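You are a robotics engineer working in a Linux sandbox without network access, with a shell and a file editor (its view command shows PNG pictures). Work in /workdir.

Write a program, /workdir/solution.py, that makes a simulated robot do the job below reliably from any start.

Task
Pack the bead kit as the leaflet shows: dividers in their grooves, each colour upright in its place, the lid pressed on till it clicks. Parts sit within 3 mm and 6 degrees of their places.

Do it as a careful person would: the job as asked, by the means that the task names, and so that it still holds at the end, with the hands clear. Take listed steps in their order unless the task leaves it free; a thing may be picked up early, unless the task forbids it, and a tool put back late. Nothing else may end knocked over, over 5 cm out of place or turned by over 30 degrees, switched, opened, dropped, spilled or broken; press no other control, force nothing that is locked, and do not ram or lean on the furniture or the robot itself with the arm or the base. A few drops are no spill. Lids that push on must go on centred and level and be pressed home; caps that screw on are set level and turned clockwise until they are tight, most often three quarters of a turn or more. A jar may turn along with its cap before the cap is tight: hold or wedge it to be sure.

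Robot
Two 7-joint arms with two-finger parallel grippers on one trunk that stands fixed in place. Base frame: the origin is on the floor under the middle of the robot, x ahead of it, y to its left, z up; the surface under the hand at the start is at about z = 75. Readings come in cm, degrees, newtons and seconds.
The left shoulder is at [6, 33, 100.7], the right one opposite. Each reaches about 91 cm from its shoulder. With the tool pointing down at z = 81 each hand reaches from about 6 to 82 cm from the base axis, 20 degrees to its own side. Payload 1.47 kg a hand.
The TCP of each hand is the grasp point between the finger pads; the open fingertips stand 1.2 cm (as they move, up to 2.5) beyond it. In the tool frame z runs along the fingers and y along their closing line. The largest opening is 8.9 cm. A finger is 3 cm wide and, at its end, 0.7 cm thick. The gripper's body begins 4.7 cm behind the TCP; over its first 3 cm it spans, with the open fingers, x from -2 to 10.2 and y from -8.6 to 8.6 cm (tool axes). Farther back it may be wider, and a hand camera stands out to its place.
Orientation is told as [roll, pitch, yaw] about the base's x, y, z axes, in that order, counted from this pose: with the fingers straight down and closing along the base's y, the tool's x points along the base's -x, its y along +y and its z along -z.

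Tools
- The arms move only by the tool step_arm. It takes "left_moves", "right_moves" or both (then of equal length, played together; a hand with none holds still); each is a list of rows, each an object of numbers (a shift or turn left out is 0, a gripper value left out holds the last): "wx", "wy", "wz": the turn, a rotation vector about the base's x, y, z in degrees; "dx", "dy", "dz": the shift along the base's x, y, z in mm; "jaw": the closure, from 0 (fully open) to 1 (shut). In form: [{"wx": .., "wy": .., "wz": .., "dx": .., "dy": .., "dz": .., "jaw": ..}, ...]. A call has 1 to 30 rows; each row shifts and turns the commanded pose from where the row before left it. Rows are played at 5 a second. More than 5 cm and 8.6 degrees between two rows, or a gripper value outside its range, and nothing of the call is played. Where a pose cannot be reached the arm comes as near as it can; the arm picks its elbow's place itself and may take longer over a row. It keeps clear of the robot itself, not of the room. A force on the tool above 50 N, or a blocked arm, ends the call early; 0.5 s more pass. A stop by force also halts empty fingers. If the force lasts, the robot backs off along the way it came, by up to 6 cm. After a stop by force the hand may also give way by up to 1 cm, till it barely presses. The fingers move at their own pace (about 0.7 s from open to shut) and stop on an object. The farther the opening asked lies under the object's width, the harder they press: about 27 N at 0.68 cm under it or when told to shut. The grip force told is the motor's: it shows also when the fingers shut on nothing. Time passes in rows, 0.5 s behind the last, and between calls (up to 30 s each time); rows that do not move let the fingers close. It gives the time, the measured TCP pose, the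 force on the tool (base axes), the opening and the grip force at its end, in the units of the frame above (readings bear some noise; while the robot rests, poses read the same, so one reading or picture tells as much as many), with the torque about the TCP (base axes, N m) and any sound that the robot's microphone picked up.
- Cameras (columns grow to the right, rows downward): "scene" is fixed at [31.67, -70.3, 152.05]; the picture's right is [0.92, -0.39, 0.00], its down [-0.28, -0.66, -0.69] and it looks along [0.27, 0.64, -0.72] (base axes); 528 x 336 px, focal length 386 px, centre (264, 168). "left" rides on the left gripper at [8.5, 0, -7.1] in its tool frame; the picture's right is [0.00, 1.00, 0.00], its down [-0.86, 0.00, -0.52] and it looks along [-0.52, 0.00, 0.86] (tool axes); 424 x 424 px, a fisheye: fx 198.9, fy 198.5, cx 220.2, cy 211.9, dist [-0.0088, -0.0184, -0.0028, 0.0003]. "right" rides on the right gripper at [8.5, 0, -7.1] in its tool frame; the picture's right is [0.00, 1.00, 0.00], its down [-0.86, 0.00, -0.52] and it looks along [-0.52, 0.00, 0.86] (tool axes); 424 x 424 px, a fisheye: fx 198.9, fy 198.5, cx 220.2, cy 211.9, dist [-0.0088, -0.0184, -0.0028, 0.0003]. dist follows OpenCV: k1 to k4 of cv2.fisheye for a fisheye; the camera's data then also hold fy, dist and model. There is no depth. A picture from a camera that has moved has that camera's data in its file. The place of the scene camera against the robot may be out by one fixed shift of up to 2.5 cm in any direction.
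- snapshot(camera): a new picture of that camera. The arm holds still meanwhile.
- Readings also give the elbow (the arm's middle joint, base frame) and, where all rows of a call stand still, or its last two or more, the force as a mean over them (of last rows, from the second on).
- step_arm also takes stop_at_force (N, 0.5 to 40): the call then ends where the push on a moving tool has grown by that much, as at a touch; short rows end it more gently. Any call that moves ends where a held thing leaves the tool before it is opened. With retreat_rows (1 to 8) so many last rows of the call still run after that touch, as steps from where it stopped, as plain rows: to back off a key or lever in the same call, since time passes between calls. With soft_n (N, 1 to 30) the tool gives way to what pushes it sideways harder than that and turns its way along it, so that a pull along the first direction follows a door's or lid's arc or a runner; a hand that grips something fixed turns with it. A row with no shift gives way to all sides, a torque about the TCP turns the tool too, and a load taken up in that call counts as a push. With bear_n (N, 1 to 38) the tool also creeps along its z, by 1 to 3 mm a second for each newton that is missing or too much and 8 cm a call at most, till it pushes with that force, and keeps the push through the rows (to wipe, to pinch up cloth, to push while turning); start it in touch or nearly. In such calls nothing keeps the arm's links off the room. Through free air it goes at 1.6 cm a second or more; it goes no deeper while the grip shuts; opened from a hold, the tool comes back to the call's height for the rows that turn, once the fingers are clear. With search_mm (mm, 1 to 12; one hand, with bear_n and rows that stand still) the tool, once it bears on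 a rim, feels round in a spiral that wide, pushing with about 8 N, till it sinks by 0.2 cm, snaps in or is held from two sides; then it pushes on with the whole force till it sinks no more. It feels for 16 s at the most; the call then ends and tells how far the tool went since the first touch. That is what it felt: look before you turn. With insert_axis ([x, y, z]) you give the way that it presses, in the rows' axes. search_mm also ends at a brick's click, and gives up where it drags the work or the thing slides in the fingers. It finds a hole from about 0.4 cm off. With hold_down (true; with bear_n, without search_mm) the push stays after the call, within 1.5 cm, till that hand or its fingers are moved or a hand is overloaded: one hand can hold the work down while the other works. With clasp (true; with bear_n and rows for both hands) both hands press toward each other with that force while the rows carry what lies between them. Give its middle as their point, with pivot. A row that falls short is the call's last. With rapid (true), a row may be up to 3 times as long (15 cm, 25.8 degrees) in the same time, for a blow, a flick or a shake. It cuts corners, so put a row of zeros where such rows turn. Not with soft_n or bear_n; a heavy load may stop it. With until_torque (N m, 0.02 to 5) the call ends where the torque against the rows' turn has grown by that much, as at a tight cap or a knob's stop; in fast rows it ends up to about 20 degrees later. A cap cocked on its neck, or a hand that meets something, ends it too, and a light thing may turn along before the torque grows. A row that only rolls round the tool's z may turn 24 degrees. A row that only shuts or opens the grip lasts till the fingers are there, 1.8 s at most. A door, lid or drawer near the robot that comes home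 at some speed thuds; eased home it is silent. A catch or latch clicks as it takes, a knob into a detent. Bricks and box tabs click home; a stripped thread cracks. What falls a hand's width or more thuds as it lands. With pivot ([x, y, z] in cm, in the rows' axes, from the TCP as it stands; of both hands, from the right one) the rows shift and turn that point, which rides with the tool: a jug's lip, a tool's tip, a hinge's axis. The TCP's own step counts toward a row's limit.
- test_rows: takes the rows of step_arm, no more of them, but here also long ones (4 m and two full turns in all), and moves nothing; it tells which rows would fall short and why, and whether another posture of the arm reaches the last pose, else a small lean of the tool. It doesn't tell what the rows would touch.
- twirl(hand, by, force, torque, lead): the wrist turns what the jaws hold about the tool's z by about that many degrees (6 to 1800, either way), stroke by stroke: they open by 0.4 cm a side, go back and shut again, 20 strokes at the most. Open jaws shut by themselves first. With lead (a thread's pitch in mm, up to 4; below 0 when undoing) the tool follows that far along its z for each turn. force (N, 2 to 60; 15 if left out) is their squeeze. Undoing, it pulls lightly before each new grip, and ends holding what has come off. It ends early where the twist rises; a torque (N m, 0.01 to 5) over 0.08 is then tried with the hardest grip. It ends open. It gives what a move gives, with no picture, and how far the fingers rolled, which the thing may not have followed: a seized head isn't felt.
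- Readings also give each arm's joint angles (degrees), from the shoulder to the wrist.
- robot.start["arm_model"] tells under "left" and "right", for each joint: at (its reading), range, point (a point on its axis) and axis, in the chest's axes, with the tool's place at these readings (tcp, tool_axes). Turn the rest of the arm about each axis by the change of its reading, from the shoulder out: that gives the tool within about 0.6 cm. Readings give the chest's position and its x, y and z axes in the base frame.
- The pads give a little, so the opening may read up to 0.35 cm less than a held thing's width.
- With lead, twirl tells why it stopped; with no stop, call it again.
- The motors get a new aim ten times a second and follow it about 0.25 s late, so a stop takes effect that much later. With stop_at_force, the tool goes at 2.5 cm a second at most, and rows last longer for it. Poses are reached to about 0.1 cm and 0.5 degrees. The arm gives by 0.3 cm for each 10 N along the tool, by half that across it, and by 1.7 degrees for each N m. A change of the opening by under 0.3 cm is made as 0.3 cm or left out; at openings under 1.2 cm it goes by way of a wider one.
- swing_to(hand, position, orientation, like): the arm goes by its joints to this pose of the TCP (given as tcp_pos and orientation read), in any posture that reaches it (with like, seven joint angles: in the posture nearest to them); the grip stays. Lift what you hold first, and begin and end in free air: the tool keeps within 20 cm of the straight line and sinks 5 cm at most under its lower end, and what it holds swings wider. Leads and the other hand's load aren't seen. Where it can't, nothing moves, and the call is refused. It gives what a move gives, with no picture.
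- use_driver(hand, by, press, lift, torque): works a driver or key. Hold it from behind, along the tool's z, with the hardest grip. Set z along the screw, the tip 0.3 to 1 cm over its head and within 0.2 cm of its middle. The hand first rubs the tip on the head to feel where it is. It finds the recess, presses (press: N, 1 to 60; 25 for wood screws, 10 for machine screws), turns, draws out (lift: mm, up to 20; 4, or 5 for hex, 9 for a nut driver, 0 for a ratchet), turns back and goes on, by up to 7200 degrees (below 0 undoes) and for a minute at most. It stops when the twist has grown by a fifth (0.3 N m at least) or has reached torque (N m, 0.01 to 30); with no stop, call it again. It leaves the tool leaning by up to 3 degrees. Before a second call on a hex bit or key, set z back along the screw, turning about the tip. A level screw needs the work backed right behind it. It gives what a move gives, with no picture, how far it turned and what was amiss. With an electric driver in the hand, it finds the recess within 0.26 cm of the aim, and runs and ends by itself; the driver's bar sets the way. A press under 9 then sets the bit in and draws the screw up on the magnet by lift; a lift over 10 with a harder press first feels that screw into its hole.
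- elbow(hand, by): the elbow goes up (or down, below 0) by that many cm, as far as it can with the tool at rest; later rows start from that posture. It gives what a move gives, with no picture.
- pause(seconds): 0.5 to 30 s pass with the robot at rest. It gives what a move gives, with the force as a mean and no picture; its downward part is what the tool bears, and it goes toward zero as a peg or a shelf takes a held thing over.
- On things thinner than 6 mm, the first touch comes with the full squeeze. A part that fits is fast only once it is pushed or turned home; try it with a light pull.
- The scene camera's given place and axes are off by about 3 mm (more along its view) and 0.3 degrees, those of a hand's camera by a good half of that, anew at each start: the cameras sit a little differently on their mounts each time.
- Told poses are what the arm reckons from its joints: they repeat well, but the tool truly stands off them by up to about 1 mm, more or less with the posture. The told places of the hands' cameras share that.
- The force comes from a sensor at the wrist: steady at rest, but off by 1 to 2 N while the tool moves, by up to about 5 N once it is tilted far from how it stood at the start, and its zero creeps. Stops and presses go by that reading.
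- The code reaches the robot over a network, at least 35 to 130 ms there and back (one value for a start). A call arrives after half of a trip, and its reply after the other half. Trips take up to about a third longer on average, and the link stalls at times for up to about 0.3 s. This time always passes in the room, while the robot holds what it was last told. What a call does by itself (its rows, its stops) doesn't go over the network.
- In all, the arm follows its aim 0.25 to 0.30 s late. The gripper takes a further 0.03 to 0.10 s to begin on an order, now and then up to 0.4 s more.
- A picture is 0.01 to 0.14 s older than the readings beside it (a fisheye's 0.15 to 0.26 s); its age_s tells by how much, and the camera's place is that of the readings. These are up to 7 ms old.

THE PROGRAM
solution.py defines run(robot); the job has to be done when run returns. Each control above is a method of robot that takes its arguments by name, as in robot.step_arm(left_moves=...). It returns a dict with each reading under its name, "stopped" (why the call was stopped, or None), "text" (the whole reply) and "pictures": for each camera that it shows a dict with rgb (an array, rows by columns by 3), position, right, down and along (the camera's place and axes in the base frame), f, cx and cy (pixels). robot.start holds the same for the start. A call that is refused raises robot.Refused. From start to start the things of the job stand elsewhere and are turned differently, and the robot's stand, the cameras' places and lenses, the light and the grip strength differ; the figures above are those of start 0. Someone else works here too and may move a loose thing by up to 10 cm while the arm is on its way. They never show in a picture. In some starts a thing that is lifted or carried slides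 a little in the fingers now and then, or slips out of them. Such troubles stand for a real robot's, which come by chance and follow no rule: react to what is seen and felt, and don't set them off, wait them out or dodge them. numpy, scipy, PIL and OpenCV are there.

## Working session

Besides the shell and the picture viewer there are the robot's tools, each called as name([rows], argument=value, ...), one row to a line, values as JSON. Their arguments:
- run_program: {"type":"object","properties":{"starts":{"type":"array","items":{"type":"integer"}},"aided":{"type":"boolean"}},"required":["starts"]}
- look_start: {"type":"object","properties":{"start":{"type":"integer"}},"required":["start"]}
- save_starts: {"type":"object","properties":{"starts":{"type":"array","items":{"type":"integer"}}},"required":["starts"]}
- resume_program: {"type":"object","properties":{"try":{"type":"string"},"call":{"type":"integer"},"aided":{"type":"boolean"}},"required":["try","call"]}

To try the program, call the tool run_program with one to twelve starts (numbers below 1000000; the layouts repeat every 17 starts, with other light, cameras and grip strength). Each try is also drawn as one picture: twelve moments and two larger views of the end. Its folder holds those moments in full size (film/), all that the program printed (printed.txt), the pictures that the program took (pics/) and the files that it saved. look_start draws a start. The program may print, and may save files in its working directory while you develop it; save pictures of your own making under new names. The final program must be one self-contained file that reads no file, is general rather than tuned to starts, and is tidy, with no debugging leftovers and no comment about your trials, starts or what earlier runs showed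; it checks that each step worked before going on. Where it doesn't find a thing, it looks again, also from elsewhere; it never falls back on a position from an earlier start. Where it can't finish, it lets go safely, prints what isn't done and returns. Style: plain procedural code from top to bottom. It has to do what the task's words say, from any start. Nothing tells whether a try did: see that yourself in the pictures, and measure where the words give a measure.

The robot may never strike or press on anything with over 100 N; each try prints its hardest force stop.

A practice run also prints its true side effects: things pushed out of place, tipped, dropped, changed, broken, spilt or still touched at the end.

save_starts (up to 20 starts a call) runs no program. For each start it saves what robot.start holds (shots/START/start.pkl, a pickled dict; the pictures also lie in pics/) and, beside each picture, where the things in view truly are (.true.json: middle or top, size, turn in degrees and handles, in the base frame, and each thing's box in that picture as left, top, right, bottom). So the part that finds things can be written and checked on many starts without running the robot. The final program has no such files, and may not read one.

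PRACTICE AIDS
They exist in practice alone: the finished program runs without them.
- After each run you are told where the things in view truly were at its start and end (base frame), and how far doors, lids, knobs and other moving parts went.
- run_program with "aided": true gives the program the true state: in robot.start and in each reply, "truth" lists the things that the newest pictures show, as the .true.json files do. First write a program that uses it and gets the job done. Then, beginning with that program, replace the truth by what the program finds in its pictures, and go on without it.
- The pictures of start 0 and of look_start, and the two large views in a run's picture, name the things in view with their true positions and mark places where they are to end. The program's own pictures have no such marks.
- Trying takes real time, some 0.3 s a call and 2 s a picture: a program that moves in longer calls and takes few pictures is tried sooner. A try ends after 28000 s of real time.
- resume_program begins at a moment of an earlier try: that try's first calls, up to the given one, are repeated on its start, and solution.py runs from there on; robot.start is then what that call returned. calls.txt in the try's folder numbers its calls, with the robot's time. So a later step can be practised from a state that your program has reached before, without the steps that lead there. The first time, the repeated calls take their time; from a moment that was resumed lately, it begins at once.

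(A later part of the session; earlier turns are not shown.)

run_program(starts=[126,127,128,129,130,131,132,133,134,135,136,137])

```text
start 126: the program ran to its end; ended at 907 s after 598 calls; force stops 0; side effects: none; picture: runs/051_start126/film.png
truly, at the start (base frame, cm): long divider middle [63.5, 0.0, 77.2], turned -90.0 degrees; short divider middle [57.0, 18.5, 77.2], turned 0.0 degrees; short divider middle [57.0, 22.5, 77.2], turned 0.0 degrees; short divider middle [57.0, 26.5, 77.2], turned 0.0 degrees; short divider middle [57.0, 30.5, 77.2], turned 0.0 degrees; pony bead pack middle [47.3, -32.6, 77.7], turned 147.0 degrees; pony bead pack middle [39.4, 16.4, 77.7], turned 16.0 degrees; pony bead pack middle [59.4, -19.9, 77.7], turned 149.0 degrees; pony bead pack middle [36.4, 21.7, 77.7], turned -161.0 degrees; elastic cord reel middle [41.0, -27.3, 77.7], turned 66.0 degrees; elastic cord reel middle [37.5, 33.1, 77.7], turned -111.0 degrees; pony bead pack middle [70.1, 30.3, 76.6], turned -95.0 degrees; pony bead pack middle [50.7, -16.4, 77.7], turned -52.0 degrees; pony bead pack middle [61.8, -33.5, 77.7], turned -154.0 degrees; pony bead pack middle [66.3, -15.5, 77.7], turned -105.0 degrees; bead kit lid middle [40.8, 0.0, 78.0], turned -90.0 degrees
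truly, at the end (base frame, cm): long divider middle [54.0, 0.0, 77.6], turned -90.0 degrees; short divider middle [54.0, 7.4, 77.6], turned 0.0 degrees; short divider middle [54.0, 2.4, 77.6], turned 0.0 degrees; short divider middle [54.0, -2.4, 77.6], turned 0.0 degrees; short divider middle [54.1, -7.4, 77.6], turned 0.0 degrees; pony bead pack middle [56.4, 9.9, 78.1], turned 175.0 degrees; pony bead pack middle [56.5, 4.9, 78.1], turned 7.0 degrees; pony bead pack middle [56.5, 0.0, 78.1], turned 168.0 degrees; pony bead pack middle [56.6, -4.9, 78.1], turned -171.0 degrees; elastic cord reel middle [56.5, -9.8, 78.1], turned 97.0 degrees; elastic cord reel middle [51.5, 9.8, 78.1], turned -148.0 degrees; pony bead pack middle [51.6, 4.8, 78.1], turned 136.0 degrees; pony bead pack middle [51.6, -0.1, 78.1], turned -51.0 degrees; pony bead pack middle [51.5, -4.9, 78.1], turned -114.0 degrees; pony bead pack middle [51.6, -9.8, 78.1], turned -80.0 degrees; bead kit lid middle [54.0, 0.0, 80.4], turned -90.0 degrees
The kit is packed and its lid has clicked.

start 127: the program ran to its end; ended at 1045 s after 700 calls; force stops 0; side effects: none; picture: runs/051_start127/film.png
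truly, at the start (base frame, cm): long divider middle [68.5, 5.0, 77.2], turned -90.0 degrees; short divider middle [62.0, 23.5, 77.2], turned 0.0 degrees; short divider middle [62.0, 27.5, 77.2], turned 0.0 degrees; short divider middle [62.0, 31.5, 77.2], turned 0.0 degrees; short divider middle [62.0, 35.5, 77.2], turned 0.0 degrees; pony bead pack middle [67.4, -30.0, 77.7], turned -136.0 degrees; pony bead pack middle [58.0, 44.9, 76.6], turned 2.0 degrees; pony bead pack middle [63.8, -15.4, 77.7], turned 170.0 degrees; pony bead pack middle [49.6, 44.7, 76.6], turned 177.0 degrees; elastic cord reel middle [48.0, -19.2, 77.7], turned -93.0 degrees; elastic cord reel middle [45.9, 29.4, 77.7], turned -56.0 degrees; pony bead pack middle [35.9, 20.8, 76.6], turned 95.0 degrees; pony bead pack middle [56.5, -14.1, 77.7], turned 171.0 degrees; pony bead pack middle [59.0, -22.3, 77.7], turned -74.0 degrees; pony bead pack middle [67.3, -22.0, 77.7], turned 96.0 degrees; bead kit lid middle [45.8, 5.0, 78.0], turned -90.0 degrees
truly, at the end (base frame, cm): long divider middle [59.1, 4.9, 77.6], turned -90.0 degrees; short divider middle [59.1, 12.3, 77.6], turned 0.0 degrees; short divider middle [59.1, 7.4, 77.6], turned 0.0 degrees; short divider middle [59.1, 2.5, 77.6], turned 0.0 degrees; short divider middle [59.1, -2.4, 77.6], turned 0.0 degrees; pony bead pack middle [61.4, 14.8, 78.1], turned -93.0 degrees; pony bead pack middle [61.5, 9.8, 78.1], turned 103.0 degrees; pony bead pack middle [61.6, 5.0, 78.1], turned -170.0 degrees; pony bead pack middle [61.6, 0.0, 78.1], turned 34.0 degrees; elastic cord reel middle [61.5, -4.9, 78.1], turned -73.0 degrees; elastic cord reel middle [56.5, 14.7, 78.1], turned -86.0 degrees; pony bead pack middle [56.6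, 9.9, 78.1], turned -167.0 degrees; pony bead pack middle [56.7, 4.9, 78.1], turned -178.0 degrees; pony bead pack middle [56.6, 0.1, 78.1], turned -54.0 degrees; pony bead pack middle [56.6, -4.9, 78.1], turned 116.0 degrees; bead kit lid middle [59.1, 4.9, 80.4], turned -90.0 degrees
The kit is packed and its lid has clicked.

start 128: the program ran to its end; ended at 881 s after 585 calls; force stops 0; side effects: none; picture: runs/051_start128/film.png
truly, at the start (base frame, cm): long divider middle [58.5, 0.0, 77.2], turned -90.0 degrees; short divider middle [52.0, 18.5, 77.2], turned 0.0 degrees; short divider middle [52.0, 22.5, 77.2], turned 0.0 degrees; short divider middle [52.0, 26.5, 77.2], turned 0.0 degrees; short divider middle [52.0, 30.5, 77.2], turned 0.0 degrees; pony bead pack middle [55.5, -35.1, 77.7], turned 95.0 degrees; pony bead pack middle [36.2, 28.0, 77.7], turned -74.0 degrees; pony bead pack middle [46.9, -18.8, 77.7], turned 173.0 degrees; pony bead pack middle [32.7, 34.0, 77.7], turned 62.0 degrees; elastic cord reel middle [40.5, -27.1, 77.7], turned -149.0 degrees; elastic cord reel middle [30.4, 20.6, 77.7], turned -18.0 degrees; pony bead pack middle [57.6, 34.8, 77.7], turned 51.0 degrees; pony bead pack middle [42.0, -18.5, 77.7], turned -90.0 degrees; pony bead pack middle [36.4, -21.2, 77.7], turned -19.0 degrees; pony bead pack middle [63.8, -29.1, 76.5], turned 115.0 degrees; bead kit lid middle [35.8, 0.0, 78.0], turned -90.0 degrees
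truly, at the end (base frame, cm): long divider middle [49.1, 0.1, 77.6], turned -90.0 degrees; short divider middle [49.1, 7.5, 77.6], turned 0.0 degrees; short divider middle [49.1, 2.6, 77.6], turned 0.0 degrees; short divider middle [49.1, -2.3, 77.6], turned 0.0 degrees; short divider middle [49.1, -7.2, 77.6], turned 0.0 degrees; pony bead pack middle [51.6, 9.9, 78.1], turned 135.0 degrees; pony bead pack middle [51.5, 5.0, 78.1], turned -104.0 degrees; pony bead pack middle [51.6, 0.1, 78.1], turned -166.0 degrees; pony bead pack middle [51.6, -4.8, 78.1], turned 21.0 degrees; elastic cord reel middle [51.5, -9.7, 78.1], turned -123.0 degrees; elastic cord reel middle [46.5, 9.9, 78.1], turned -31.0 degrees; pony bead pack middle [46.6, 5.0, 78.1], turned 10.0 degrees; pony bead pack middle [46.6, 0.1, 78.1], turned -80.0 degrees; pony bead pack middle [46.6, -4.8, 78.1], turned -9.0 degrees; pony bead pack middle [46.5, -9.8, 78.1], turned 146.0 degrees; bead kit lid middle [49.1, 0.1, 80.4], turned -90.0 degrees
cell 5 (reel): it is not where it was.
The kit is packed and its lid has clicked.

start 129: the program ran to its end; ended at 860 s after 614 calls; force stops 0; side effects: none; picture: runs/051_start129/film.png
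truly, at the start (base frame, cm): long divider middle [63.5, -10.0, 77.2], turned -90.0 degrees; short divider middle [57.0, 8.5, 77.2], turned 0.0 degrees; short divider middle [57.0, 12.5, 77.2], turned 0.0 degrees; short divider middle [57.0, 16.5, 77.2], turned 0.0 degrees; short divider middle [57.0, 20.5, 77.2], turned 0.0 degrees; pony bead pack middle [64.0, -44.3, 77.7], turned 124.0 degrees; pony bead pack middle [45.2, 22.5, 77.7], turned 112.0 degrees; pony bead pack middle [56.9, -28.6, 77.7], turned 7.0 degrees; pony bead pack middle [60.5, 25.1, 77.7], turned -6.0 degrees; elastic cord reel middle [37.5, -31.4, 77.7], turned -129.0 degrees; elastic cord reel middle [36.0, 17.0, 77.7], turned -1.0 degrees; pony bead pack middle [54.0, 28.4, 76.5], turned -71.0 degrees; pony bead pack middle [52.0, -29.1, 77.7], turned -81.0 degrees; pony bead pack middle [44.3, -42.7, 77.7], turned 53.0 degrees; pony bead pack middle [65.4, -25.5, 77.7], turned 13.0 degrees; bead kit lid middle [40.8, -10.0, 78.0], turned -90.0 degrees
truly, at the end (base frame, cm): long divider middle [54.1, -9.9, 77.6], turned -90.0 degrees; short divider middle [54.1, -2.5, 77.6], turned 0.0 degrees; short divider middle [54.1, -7.4, 77.6], turned 0.0 degrees; short divider middle [54.1, -12.3, 77.6], turned 0.0 degrees; short divider middle [54.1, -17.3, 77.6], turned 0.0 degrees; pony bead pack middle [56.5, -0.1, 78.1], turned 172.0 degrees; pony bead pack middle [56.5, -4.9, 78.1], turned 92.0 degrees; pony bead pack middle [56.6, -9.8, 78.1], turned 29.0 degrees; pony bead pack middle [56.7, -14.8, 78.1], turned -36.0 degrees; elastic cord reel middle [56.6, -19.7, 78.1], turned -100.0 degrees; elastic cord reel middle [51.6, -0.1, 78.1], turned -11.0 degrees; pony bead pack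 middle [51.6, -5.0, 78.1], turned -101.0 degrees; pony bead pack middle [51.7, -9.9, 78.1], turned -52.0 degrees; pony bead pack middle [51.7, -14.8, 78.1], turned 103.0 degrees; pony bead pack middle [51.7, -19.7, 78.1], turned 42.0 degrees; bead kit lid middle [54.1, -9.9, 80.4], turned -90.0 degrees
The kit is packed and its lid has clicked.

start 130: the program ran to its end; ended at 956 s after 654 calls; force stops 0; side effects: none; picture: runs/051_start130/film.png
truly, at the start (base frame, cm): long divider middle [73.5, 10.0, 77.2], turned -90.0 degrees; short divider middle [67.0, 28.5, 77.2], turned 0.0 degrees; short divider middle [67.0, 32.5, 77.2], turned 0.0 degrees; short divider middle [67.0, 36.5, 77.2], turned 0.0 degrees; short divider middle [67.0, 40.5, 77.2], turned 0.0 degrees; pony bead pack middle [75.7, -21.5, 77.7], turned 10.0 degrees; pony bead pack middle [62.2, 45.9, 77.7], turned -127.0 degrees; pony bead pack middle [50.3, -8.7, 77.7], turned 17.0 degrees; pony bead pack middle [45.7, 28.2, 77.7], turned -128.0 degrees; elastic cord reel middle [59.1, -23.5, 77.7], turned 123.0 degrees; elastic cord reel middle [57.0, 40.1, 77.7], turned 163.0 degrees; pony bead pack middle [75.8, 43.1, 77.7], turned 68.0 degrees; pony bead pack middle [62.2, -8.4, 77.7], turned 28.0 degrees; pony bead pack middle [48.4, -19.0, 77.7], turned 174.0 degrees; pony bead pack middle [75.2, -11.2, 77.7], turned 90.0 degrees; bead kit lid middle [47.4, 9.9, 78.0], turned -88.0 degrees
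truly, at the end (base frame, cm): long divider middle [64.1, 9.9, 77.6], turned -90.0 degrees; short divider middle [64.1, 17.3, 77.6], turned 0.0 degrees; short divider middle [64.1, 12.4, 77.6], turned 0.0 degrees; short divider middle [64.1, 7.5, 77.6], turned 0.0 degrees; short divider middle [64.1, 2.6, 77.6], turned 0.0 degrees; pony bead pack middle [66.7, 19.7, 78.1], turned 34.0 degrees; pony bead pack middle [66.6, 14.8, 78.1], turned -177.0 degrees; pony bead pack middle [66.6, 9.9, 78.1], turned 30.0 degrees; pony bead pack middle [66.6, 5.0, 78.1], turned -158.0 degrees; elastic cord reel middle [66.6, 0.2, 78.1], turned 145.0 degrees; elastic cord reel middle [61.6, 19.7, 78.1], turned 123.0 degrees; pony bead pack middle [61.6, 14.9, 78.1], turned 29.0 degrees; pony bead pack middle [61.8, 10.0, 78.1], turned 29.0 degrees; pony bead pack middle [61.7, 5.0, 78.1], turned -165.0 degrees; pony bead pack middle [61.7, 0.1, 78.1], turned 115.0 degrees; bead kit lid middle [64.1, 9.9, 80.4], turned -90.0 degrees
cell 3 (yellow): it is not where it was.
The kit is packed and its lid has clicked.

start 131: the program ran to its end; ended at 953 s after 642 calls; force stops 0; side effects: none; picture: runs/051_start131/film.png
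truly, at the start (base frame, cm): long divider middle [73.5, -10.0, 77.2], turned -90.0 degrees; short divider middle [67.0, 8.5, 77.2], turned 0.0 degrees; short divider middle [67.0, 12.5, 77.2], turned 0.0 degrees; short divider middle [67.0, 16.5, 77.2], turned 0.0 degrees; short divider middle [67.0, 20.5, 77.2], turned 0.0 degrees; pony bead pack middle [72.2, -44.0, 77.7], turned 55.0 degrees; pony bead pack middle [55.0, 10.8, 77.7], turned -100.0 degrees; pony bead pack middle [70.5, -28.5, 77.7], turned -90.0 degrees; pony bead pack middle [47.1, 18.8, 77.7], turned -84.0 degrees; elastic cord reel middle [53.6, -42.7, 77.7], turned -77.0 degrees; elastic cord reel middle [61.9, 25.6, 77.7], turned 124.0 degrees; pony bead pack middle [54.7, 25.1, 77.7], turned -98.0 degrees; pony bead pack middle [59.1, -26.7, 77.7], turned 162.0 degrees; pony bead pack middle [50.3, -32.6, 77.7], turned 39.0 degrees; pony bead pack middle [71.0, -37.2, 77.7], turned 101.0 degrees; bead kit lid middle [50.8, -10.0, 78.0], turned -90.0 degrees
truly, at the end (base frame, cm): long divider middle [64.1, -9.9, 77.6], turned -90.0 degrees; short divider middle [64.1, -2.5, 77.6], turned 0.0 degrees; short divider middle [64.1, -7.4, 77.6], turned 0.0 degrees; short divider middle [64.1, -12.3, 77.6], turned 0.0 degrees; short divider middle [64.1, -17.2, 77.6], turned 0.0 degrees; pony bead pack middle [66.5, -0.1, 78.1], turned 97.0 degrees; pony bead pack middle [66.5, -5.0, 78.1], turned -110.0 degrees; pony bead pack middle [66.5, -9.8, 78.1], turned -59.0 degrees; pony bead pack middle [66.6, -14.7, 78.1], turned -107.0 degrees; elastic cord reel middle [66.5, -19.7, 78.1], turned -28.0 degrees; elastic cord reel middle [61.6, -0.2, 78.1], turned 95.0 degrees; pony bead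 pack middle [61.5, -5.0, 78.1], turned -128.0 degrees; pony bead pack middle [61.7, -9.9, 78.1], turned -168.0 degrees; pony bead pack middle [61.5, -14.7, 78.1], turned 69.0 degrees; pony bead pack middle [61.5, -19.7, 78.1], turned 142.0 degrees; bead kit lid middle [64.1, -9.9, 80.4], turned -90.0 degrees
short divider 4: the divider does not go into its grooves.
The kit is packed and its lid has clicked.

start 132: the program ran to its end; ended at 964 s after 643 calls; force stops 0; side effects: none; picture: runs/051_start132/film.png
truly, at the start (base frame, cm): long divider middle [63.5, 0.0, 77.2], turned -90.0 degrees; short divider middle [57.0, 18.5, 77.2], turned 0.0 degrees; short divider middle [57.0, 22.5, 77.2], turned 0.0 degrees; short divider middle [57.0, 26.5, 77.2], turned 0.0 degrees; short divider middle [57.0, 30.5, 77.2], turned 0.0 degrees; pony bead pack middle [61.2, -34.6, 77.7], turned -8.0 degrees; pony bead pack middle [41.0, 30.9, 77.7], turned -107.0 degrees; pony bead pack middle [62.5, -18.8, 77.7], turned 12.0 degrees; pony bead pack middle [39.3, 18.9, 77.7], turned 75.0 degrees; elastic cord reel middle [46.0, -35.5, 77.7], turned -33.0 degrees; elastic cord reel middle [49.3, 34.5, 77.7], turned 162.0 degrees; pony bead pack middle [64.0, 34.4, 77.7], turned 152.0 degrees; pony bead pack middle [51.0, -17.2, 77.7], turned 51.0 degrees; pony bead pack middle [70.0, -29.8, 76.6], turned 92.0 degrees; pony bead pack middle [59.7, -28.7, 77.7], turned -75.0 degrees; bead kit lid middle [40.8, 0.0, 78.0], turned -90.0 degrees
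truly, at the end (base frame, cm): long divider middle [54.1, 0.0, 77.6], turned -90.0 degrees; short divider middle [54.1, 7.4, 77.6], turned 0.0 degrees; short divider middle [54.1, 2.5, 77.6], turned 0.0 degrees; short divider middle [54.1, -2.5, 77.6], turned 0.0 degrees; short divider middle [54.1, -7.4, 77.6], turned 0.0 degrees; pony bead pack middle [56.5, 9.9, 78.1], turned 34.0 degrees; pony bead pack middle [56.6, 4.9, 78.1], turned -138.0 degrees; pony bead pack middle [56.6, 0.1, 78.1], turned 34.0 degrees; pony bead pack middle [56.6, -4.8, 78.1], turned 65.0 degrees; elastic cord reel middle [56.5, -9.8, 78.1], turned 10.0 degrees; elastic cord reel middle [51.6, 9.7, 78.1], turned 124.0 degrees; pony bead pack middle [51.6, 4.9, 78.1], turned 113.0 degrees; pony bead pack middle [51.7, 0.1, 78.1], turned 72.0 degrees; pony bead pack middle [51.6, -4.9, 78.1], turned 180.0 degrees; pony bead pack middle [51.5, -9.8, 78.1], turned -46.0 degrees; bead kit lid middle [54.1, 0.0, 80.4], turned -90.0 degrees
cell 6 (reel): the fingers are held up.
The kit is packed and its lid has clicked.

start 133: the program ran to its end; ended at 921 s after 640 calls; force stops 0; side effects: none; picture: runs/051_start133/film.png
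truly, at the start (base frame, cm): long divider middle [63.5, -5.0, 77.2], turned -90.0 degrees; short divider middle [57.0, 13.5, 77.2], turned 0.0 degrees; short divider middle [57.0, 17.5, 77.2], turned 0.0 degrees; short divider middle [57.0, 21.5, 77.2], turned 0.0 degrees; short divider middle [57.0, 25.5, 77.2], turned 0.0 degrees; pony bead pack middle [49.6, -36.3, 77.7], turned 159.0 degrees; pony bead pack middle [31.2, 26.1, 76.6], turned 92.0 degrees; pony bead pack middle [54.3, -21.8, 77.7], turned -164.0 degrees; pony bead pack middle [40.2, 14.3, 77.7], turned 18.0 degrees; elastic cord reel middle [59.5, -38.0, 77.7], turned -87.0 degrees; elastic cord reel middle [48.2, 32.7, 77.0], turned -58.0 degrees; pony bead pack middle [42.4, 23.4, 77.7], turned 173.0 degrees; pony bead pack middle [43.8, -21.4, 77.7], turned -146.0 degrees; pony bead pack middle [42.0, -31.6, 77.7], turned -127.0 degrees; pony bead pack middle [62.5, -32.5, 77.7], turned 88.0 degrees; bead kit lid middle [40.8, -5.0, 78.0], turned -90.0 degrees
truly, at the end (base frame, cm): long divider middle [54.1, -5.0, 77.6], turned -90.0 degrees; short divider middle [54.1, 2.3, 77.6], turned 0.0 degrees; short divider middle [54.1, -2.5, 77.6], turned 0.0 degrees; short divider middle [54.1, -7.4, 77.6], turned 0.0 degrees; short divider middle [54.1, -12.3, 77.6], turned 0.0 degrees; pony bead pack middle [56.6, 4.8, 78.1], turned -162.0 degrees; pony bead pack middle [56.6, -0.1, 78.1], turned -137.0 degrees; pony bead pack middle [56.5, -5.0, 78.1], turned -145.0 degrees; pony bead pack middle [56.7, -9.9, 78.1], turned 8.0 degrees; elastic cord reel middle [56.6, -14.8, 78.1], turned -47.0 degrees; elastic cord reel middle [51.6, 4.8, 78.1], turned -56.0 degrees; pony bead pack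 middle [51.6, -0.1, 78.1], turned 153.0 degrees; pony bead pack middle [51.6, -5.0, 78.1], turned -125.0 degrees; pony bead pack middle [51.5, -9.9, 78.1], turned -97.0 degrees; pony bead pack middle [51.6, -14.9, 78.1], turned 122.0 degrees; bead kit lid middle [54.1, -5.0, 80.4], turned -90.0 degrees
The kit is packed and its lid has clicked.

start 134: the program ran to its end; ended at 1047 s after 706 calls; force stops 1, the hardest at 50 N; side effects: none; picture: runs/051_start134/film.png
truly, at the start (base frame, cm): long divider middle [68.5, 0.0, 77.2], turned -90.0 degrees; short divider middle [62.0, 18.5, 77.2], turned 0.0 degrees; short divider middle [62.0, 22.5, 77.2], turned 0.0 degrees; short divider middle [62.0, 26.5, 77.2], turned 0.0 degrees; short divider middle [62.0, 30.5, 77.2], turned 0.0 degrees; pony bead pack middle [43.5, -24.7, 77.7], turned 130.0 degrees; pony bead pack middle [37.8, 26.3, 77.0], turned 66.0 degrees; pony bead pack middle [62.7, -15.9, 77.7], turned -172.0 degrees; pony bead pack middle [58.6, 37.7, 76.5], turned 79.0 degrees; elastic cord reel middle [59.9, -23.5, 77.7], turned -72.0 degrees; elastic cord reel middle [37.8, 17.3, 77.0], turned -140.0 degrees; pony bead pack middle [48.8, 19.5, 77.7], turned 38.0 degrees; pony bead pack middle [42.8, -19.0, 77.7], turned 17.0 degrees; pony bead pack middle [54.6, -34.3, 77.7], turned 45.0 degrees; pony bead pack middle [74.0, -26.2, 76.5], turned 106.0 degrees; bead kit lid middle [45.8, 0.0, 78.0], turned -90.0 degrees
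truly, at the end (base frame, cm): long divider middle [59.1, 0.1, 77.6], turned -90.0 degrees; short divider middle [59.1, 7.4, 77.6], turned 0.0 degrees; short divider middle [59.1, 2.5, 77.6], turned 0.0 degrees; short divider middle [59.1, -2.4, 77.6], turned 0.0 degrees; short divider middle [59.1, -7.3, 77.6], turned 0.0 degrees; pony bead pack middle [61.5, 10.0, 78.1], turned 172.0 degrees; pony bead pack middle [61.6, 5.0, 78.1], turned 125.0 degrees; pony bead pack middle [61.5, 0.0, 78.1], turned -102.0 degrees; pony bead pack middle [61.6, -4.8, 78.1], turned 38.0 degrees; elastic cord reel middle [61.6, -9.7, 78.1], turned -54.0 degrees; elastic cord reel middle [56.6, 9.9, 78.1], turned -101.0 degrees; pony bead pack middle [56.5, 5.0, 78.1], turned 18.0 degrees; pony bead pack middle [56.7, 0.1, 78.1], turned 27.0 degrees; pony bead pack middle [56.7, -4.9, 78.1], turned 85.0 degrees; pony bead pack middle [56.5, -9.7, 78.1], turned 136.0 degrees; bead kit lid middle [59.1, 0.0, 80.4], turned -90.0 degrees
cell 1 (red): it is not where it was.
The kit is packed and its lid has clicked.

start 135: the program ran to its end; ended at 846 s after 590 calls; force stops 0; side effects: none; picture: runs/051_start135/film.png
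truly, at the start (base frame, cm): long divider middle [63.5, 0.0, 77.2], turned -90.0 degrees; short divider middle [57.0, 18.5, 77.2], turned 0.0 degrees; short divider middle [57.0, 22.5, 77.2], turned 0.0 degrees; short divider middle [57.0, 26.5, 77.2], turned 0.0 degrees; short divider middle [57.0, 30.5, 77.2], turned 0.0 degrees; pony bead pack middle [60.5, -35.5, 77.7], turned 127.0 degrees; pony bead pack middle [42.1, 34.7, 77.7], turned 60.0 degrees; pony bead pack middle [46.4, -19.3, 77.7], turned -177.0 degrees; pony bead pack middle [38.8, 23.7, 77.7], turned -68.0 degrees; elastic cord reel middle [44.5, -35.6, 77.7], turned 79.0 degrees; elastic cord reel middle [35.9, 18.1, 77.7], turned 93.0 degrees; pony bead pack middle [36.5, 29.8, 77.7], turned 81.0 degrees; pony bead pack middle [37.2, -19.8, 77.7], turned -51.0 degrees; pony bead pack middle [45.4, -28.8, 77.7], turned -137.0 degrees; pony bead pack middle [70.2, -24.7, 76.6], turned 83.0 degrees; bead kit lid middle [40.8, 0.0, 78.0], turned -90.0 degrees
truly, at the end (base frame, cm): long divider middle [54.1, 0.0, 77.6], turned -90.0 degrees; short divider middle [54.1, 7.4, 77.6], turned 0.0 degrees; short divider middle [54.1, 2.5, 77.6], turned 0.0 degrees; short divider middle [54.1, -2.5, 77.6], turned 0.0 degrees; short divider middle [54.1, -7.3, 77.6], turned 0.0 degrees; pony bead pack middle [56.6, 9.9, 78.1], turned 169.0 degrees; pony bead pack middle [56.6, 5.0, 78.1], turned 20.0 degrees; pony bead pack middle [56.6, 0.1, 78.1], turned -156.0 degrees; pony bead pack middle [56.7, -4.9, 78.1], turned -89.0 degrees; elastic cord reel middle [56.6, -9.8, 78.1], turned 122.0 degrees; elastic cord reel middle [51.5, 9.8, 78.1], turned 80.0 degrees; pony bead pack middle [51.6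, 4.9, 78.1], turned 55.0 degrees; pony bead pack middle [51.7, 0.0, 78.1], turned -39.0 degrees; pony bead pack middle [51.6, -5.0, 78.1], turned -107.0 degrees; pony bead pack middle [51.6, -9.8, 78.1], turned 175.0 degrees; bead kit lid middle [54.1, 0.0, 80.4], turned -90.0 degrees
The kit is packed and its lid has clicked.

start 136: the program ran to its end; ended at 955 s after 632 calls; force stops 0; side effects: none; picture: runs/051_start136/film.png
truly, at the start (base frame, cm): long divider middle [73.5, -10.0, 77.2], turned -90.0 degrees; short divider middle [67.0, 8.5, 77.2], turned 0.0 degrees; short divider middle [67.0, 12.5, 77.2], turned 0.0 degrees; short divider middle [67.0, 16.5, 77.2], turned 0.0 degrees; short divider middle [67.0, 20.5, 77.2], turned 0.0 degrees; pony bead pack middle [50.7, -33.2, 77.7], turned 13.0 degrees; pony bead pack middle [56.4, 25.3, 77.7], turned 141.0 degrees; pony bead pack middle [73.8, -25.7, 77.7], turned 146.0 degrees; pony bead pack middle [64.9, 27.6, 76.5], turned 128.0 degrees; elastic cord reel middle [52.5, -40.6, 77.7], turned 134.0 degrees; elastic cord reel middle [56.1, 13.7, 77.7], turned -167.0 degrees; pony bead pack middle [45.9, 20.1, 77.7], turned -163.0 degrees; pony bead pack middle [48.9, -26.4, 77.7], turned -17.0 degrees; pony bead pack middle [59.4, -32.9, 77.7], turned -128.0 degrees; pony bead pack middle [71.2, -33.1, 77.7], turned -84.0 degrees; bead kit lid middle [50.8, -10.0, 78.0], turned -90.0 degrees
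truly, at the end (base frame, cm): long divider middle [64.1, -10.0, 77.6], turned -90.0 degrees; short divider middle [64.1, -2.6, 77.6], turned 0.0 degrees; short divider middle [64.1, -7.5, 77.6], turned 0.0 degrees; short divider middle [64.1, -12.4, 77.6], turned 0.0 degrees; short divider middle [64.1, -17.3, 77.6], turned 0.0 degrees; pony bead pack middle [66.6, -0.2, 78.1], turned 55.0 degrees; pony bead pack middle [66.7, -5.1, 78.1], turned 105.0 degrees; pony bead pack middle [66.6, -9.8, 78.1], turned 176.0 degrees; pony bead pack middle [66.6, -14.9, 78.1], turned 93.0 degrees; elastic cord reel middle [66.6, -19.8, 78.1], turned 170.0 degrees; elastic cord reel middle [61.6, -0.1, 78.1], turned 172.0 degrees; pony bead pack middle [61.6, -5.1, 78.1], turned 178.0 degrees; pony bead pack middle [61.6, -9.9, 78.1], turned 12.0 degrees; pony bead pack middle [61.6, -14.9, 78.1], turned -98.0 degrees; pony bead pack middle [61.7, -19.7, 78.1], turned -56.0 degrees; bead kit lid middle [64.1, -10.0, 80.4], turned -90.0 degrees
cell 6 (reel): the fingers missed it.
The kit is packed and its lid has clicked.

start 137: the program ran to its end; ended at 912 s after 632 calls; force stops 0; side effects: none; picture: runs/051_start137/film.png
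truly, at the start (base frame, cm): long divider middle [63.5, -10.0, 77.2], turned -90.0 degrees; short divider middle [57.0, 8.5, 77.2], turned 0.0 degrees; short divider middle [57.0, 12.5, 77.2], turned 0.0 degrees; short divider middle [57.0, 16.5, 77.2], turned 0.0 degrees; short divider middle [57.0, 20.5, 77.2], turned 0.0 degrees; pony bead pack middle [40.1, -35.3, 77.7], turned -19.0 degrees; pony bead pack middle [34.7, 8.1, 77.7], turned -96.0 degrees; pony bead pack middle [48.8, -30.1, 77.7], turned 10.0 degrees; pony bead pack middle [55.1, 29.3, 76.6], turned -179.0 degrees; elastic cord reel middle [45.0, -41.3, 77.7], turned -145.0 degrees; elastic cord reel middle [48.6, 16.4, 77.7], turned -162.0 degrees; pony bead pack middle [42.8, 21.9, 77.7], turned 164.0 degrees; pony bead pack middle [40.2, -28.0, 77.7], turned 63.0 degrees; pony bead pack middle [63.4, -44.4, 77.7], turned 20.0 degrees; pony bead pack middle [66.3, -32.6, 77.7], turned -58.0 degrees; bead kit lid middle [40.8, -10.0, 78.0], turned -90.0 degrees
truly, at the end (base frame, cm): long divider middle [54.1, -10.0, 77.6], turned -90.0 degrees; short divider middle [54.1, -2.6, 77.6], turned 0.0 degrees; short divider middle [54.1, -7.5, 77.6], turned 0.0 degrees; short divider middle [54.1, -12.4, 77.6], turned 0.0 degrees; short divider middle [54.1, -17.3, 77.6], turned 0.0 degrees; pony bead pack middle [56.5, -0.2, 78.1], turned 21.0 degrees; pony bead pack middle [56.6, -5.0, 78.1], turned -86.0 degrees; pony bead pack middle [56.5, -9.9, 78.1], turned 40.0 degrees; pony bead pack middle [56.6, -14.9, 78.1], turned 11.0 degrees; elastic cord reel middle [56.5, -19.7, 78.1], turned -97.0 degrees; elastic cord reel middle [51.7, -0.1, 78.1], turned 173.0 degrees; pony bead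 pack middle [51.7, -5.1, 78.1], turned 145.0 degrees; pony bead pack middle [51.6, -10.1, 78.1], turned 93.0 degrees; pony bead pack middle [51.6, -14.9, 78.1], turned 70.0 degrees; pony bead pack middle [51.6, -19.8, 78.1], turned -31.0 degrees; bead kit lid middle [54.1, -10.0, 80.4], turned -90.0 degrees
cell 6 (reel): the fingers missed it.
The kit is packed and its lid has clicked.
```

```bash
cd /workdir && cmp solution.py final_v2.py && echo same; grep -n -i -v -E "^[0-9]+ [0-9.]+ s (step_arm|snapshot|pause|swing_to)$" runs/051_start134/calls.txt | head; tail -22 runs/051_start134/calls.txt | tr '\n' ';'; echo; ls runs/051_start134/pics | grep png | sed -n 40,200p | tr '\n' ' '
```

```text
same
685 1011.6 s snapshot;686 1013.1 s step_arm;687 1014.1 s step_arm;688 1015.1 s step_arm;689 1016.7 s step_arm;690 1018.1 s step_arm;691 1019.9 s step_arm;692 1022.6 s step_arm;693 1023.6 s step_arm;694 1024.7 s step_arm;695 1025.7 s step_arm;696 1027.7 s step_arm;697 1028.9 s step_arm;698 1030.1 s step_arm;699 1031.4 s step_arm;700 1033.3 s step_arm;701 1035.8 s step_arm;702 1038.2 s step_arm;703 1040.6 s step_arm;704 1042.0 s step_arm;705 1043.1 s step_arm;706 1046.9 s step_arm;
234_right.png 245_right.png 248_right.png 266_left.png 268_left.png 272_left.png 274_left.png 276_left.png 278_left.png 280_left.png 282_left.png 285_right.png 291_right.png 293_right.png 295_right.png 297_right.png 300_right.png 303_right.png 321_left.png 326_left.png 337_left.png 346_left.png 354_left.png 363_left.png 365_left.png 368_left.png 386_left.png 388_left.png 398_left.png 408_left.png 416_left.png 420_right.png 423_right.png 434_right.png 443_right.png 451_right.png 460_right.png 464_left.png 467_left.png 478_left.png 488_left.png 492_right.png 495_right.png 505_right.png 515_right.png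 523_right.png 531_right.png 535_left.png 538_left.png 556_left.png 558_left.png 568_left.png 578_left.png 580_left.png 583_left.png 593_left.png 602_left.png 611_left.png 615_right.png 618_right.png 628_right.png 637_right.png 639_right.png 642_right.png 653_right.png 662_right.png 670_right.png 672_right.png 675_right.png 687_right.png 696_right.png 704_right.png 706_right.png 708_right.png 710_right.png 712_right.png 714_right.png 716_right.png 718_right.png 720_right.png 722_right.png 731_right.png 735_left.png 740_right.png 
```

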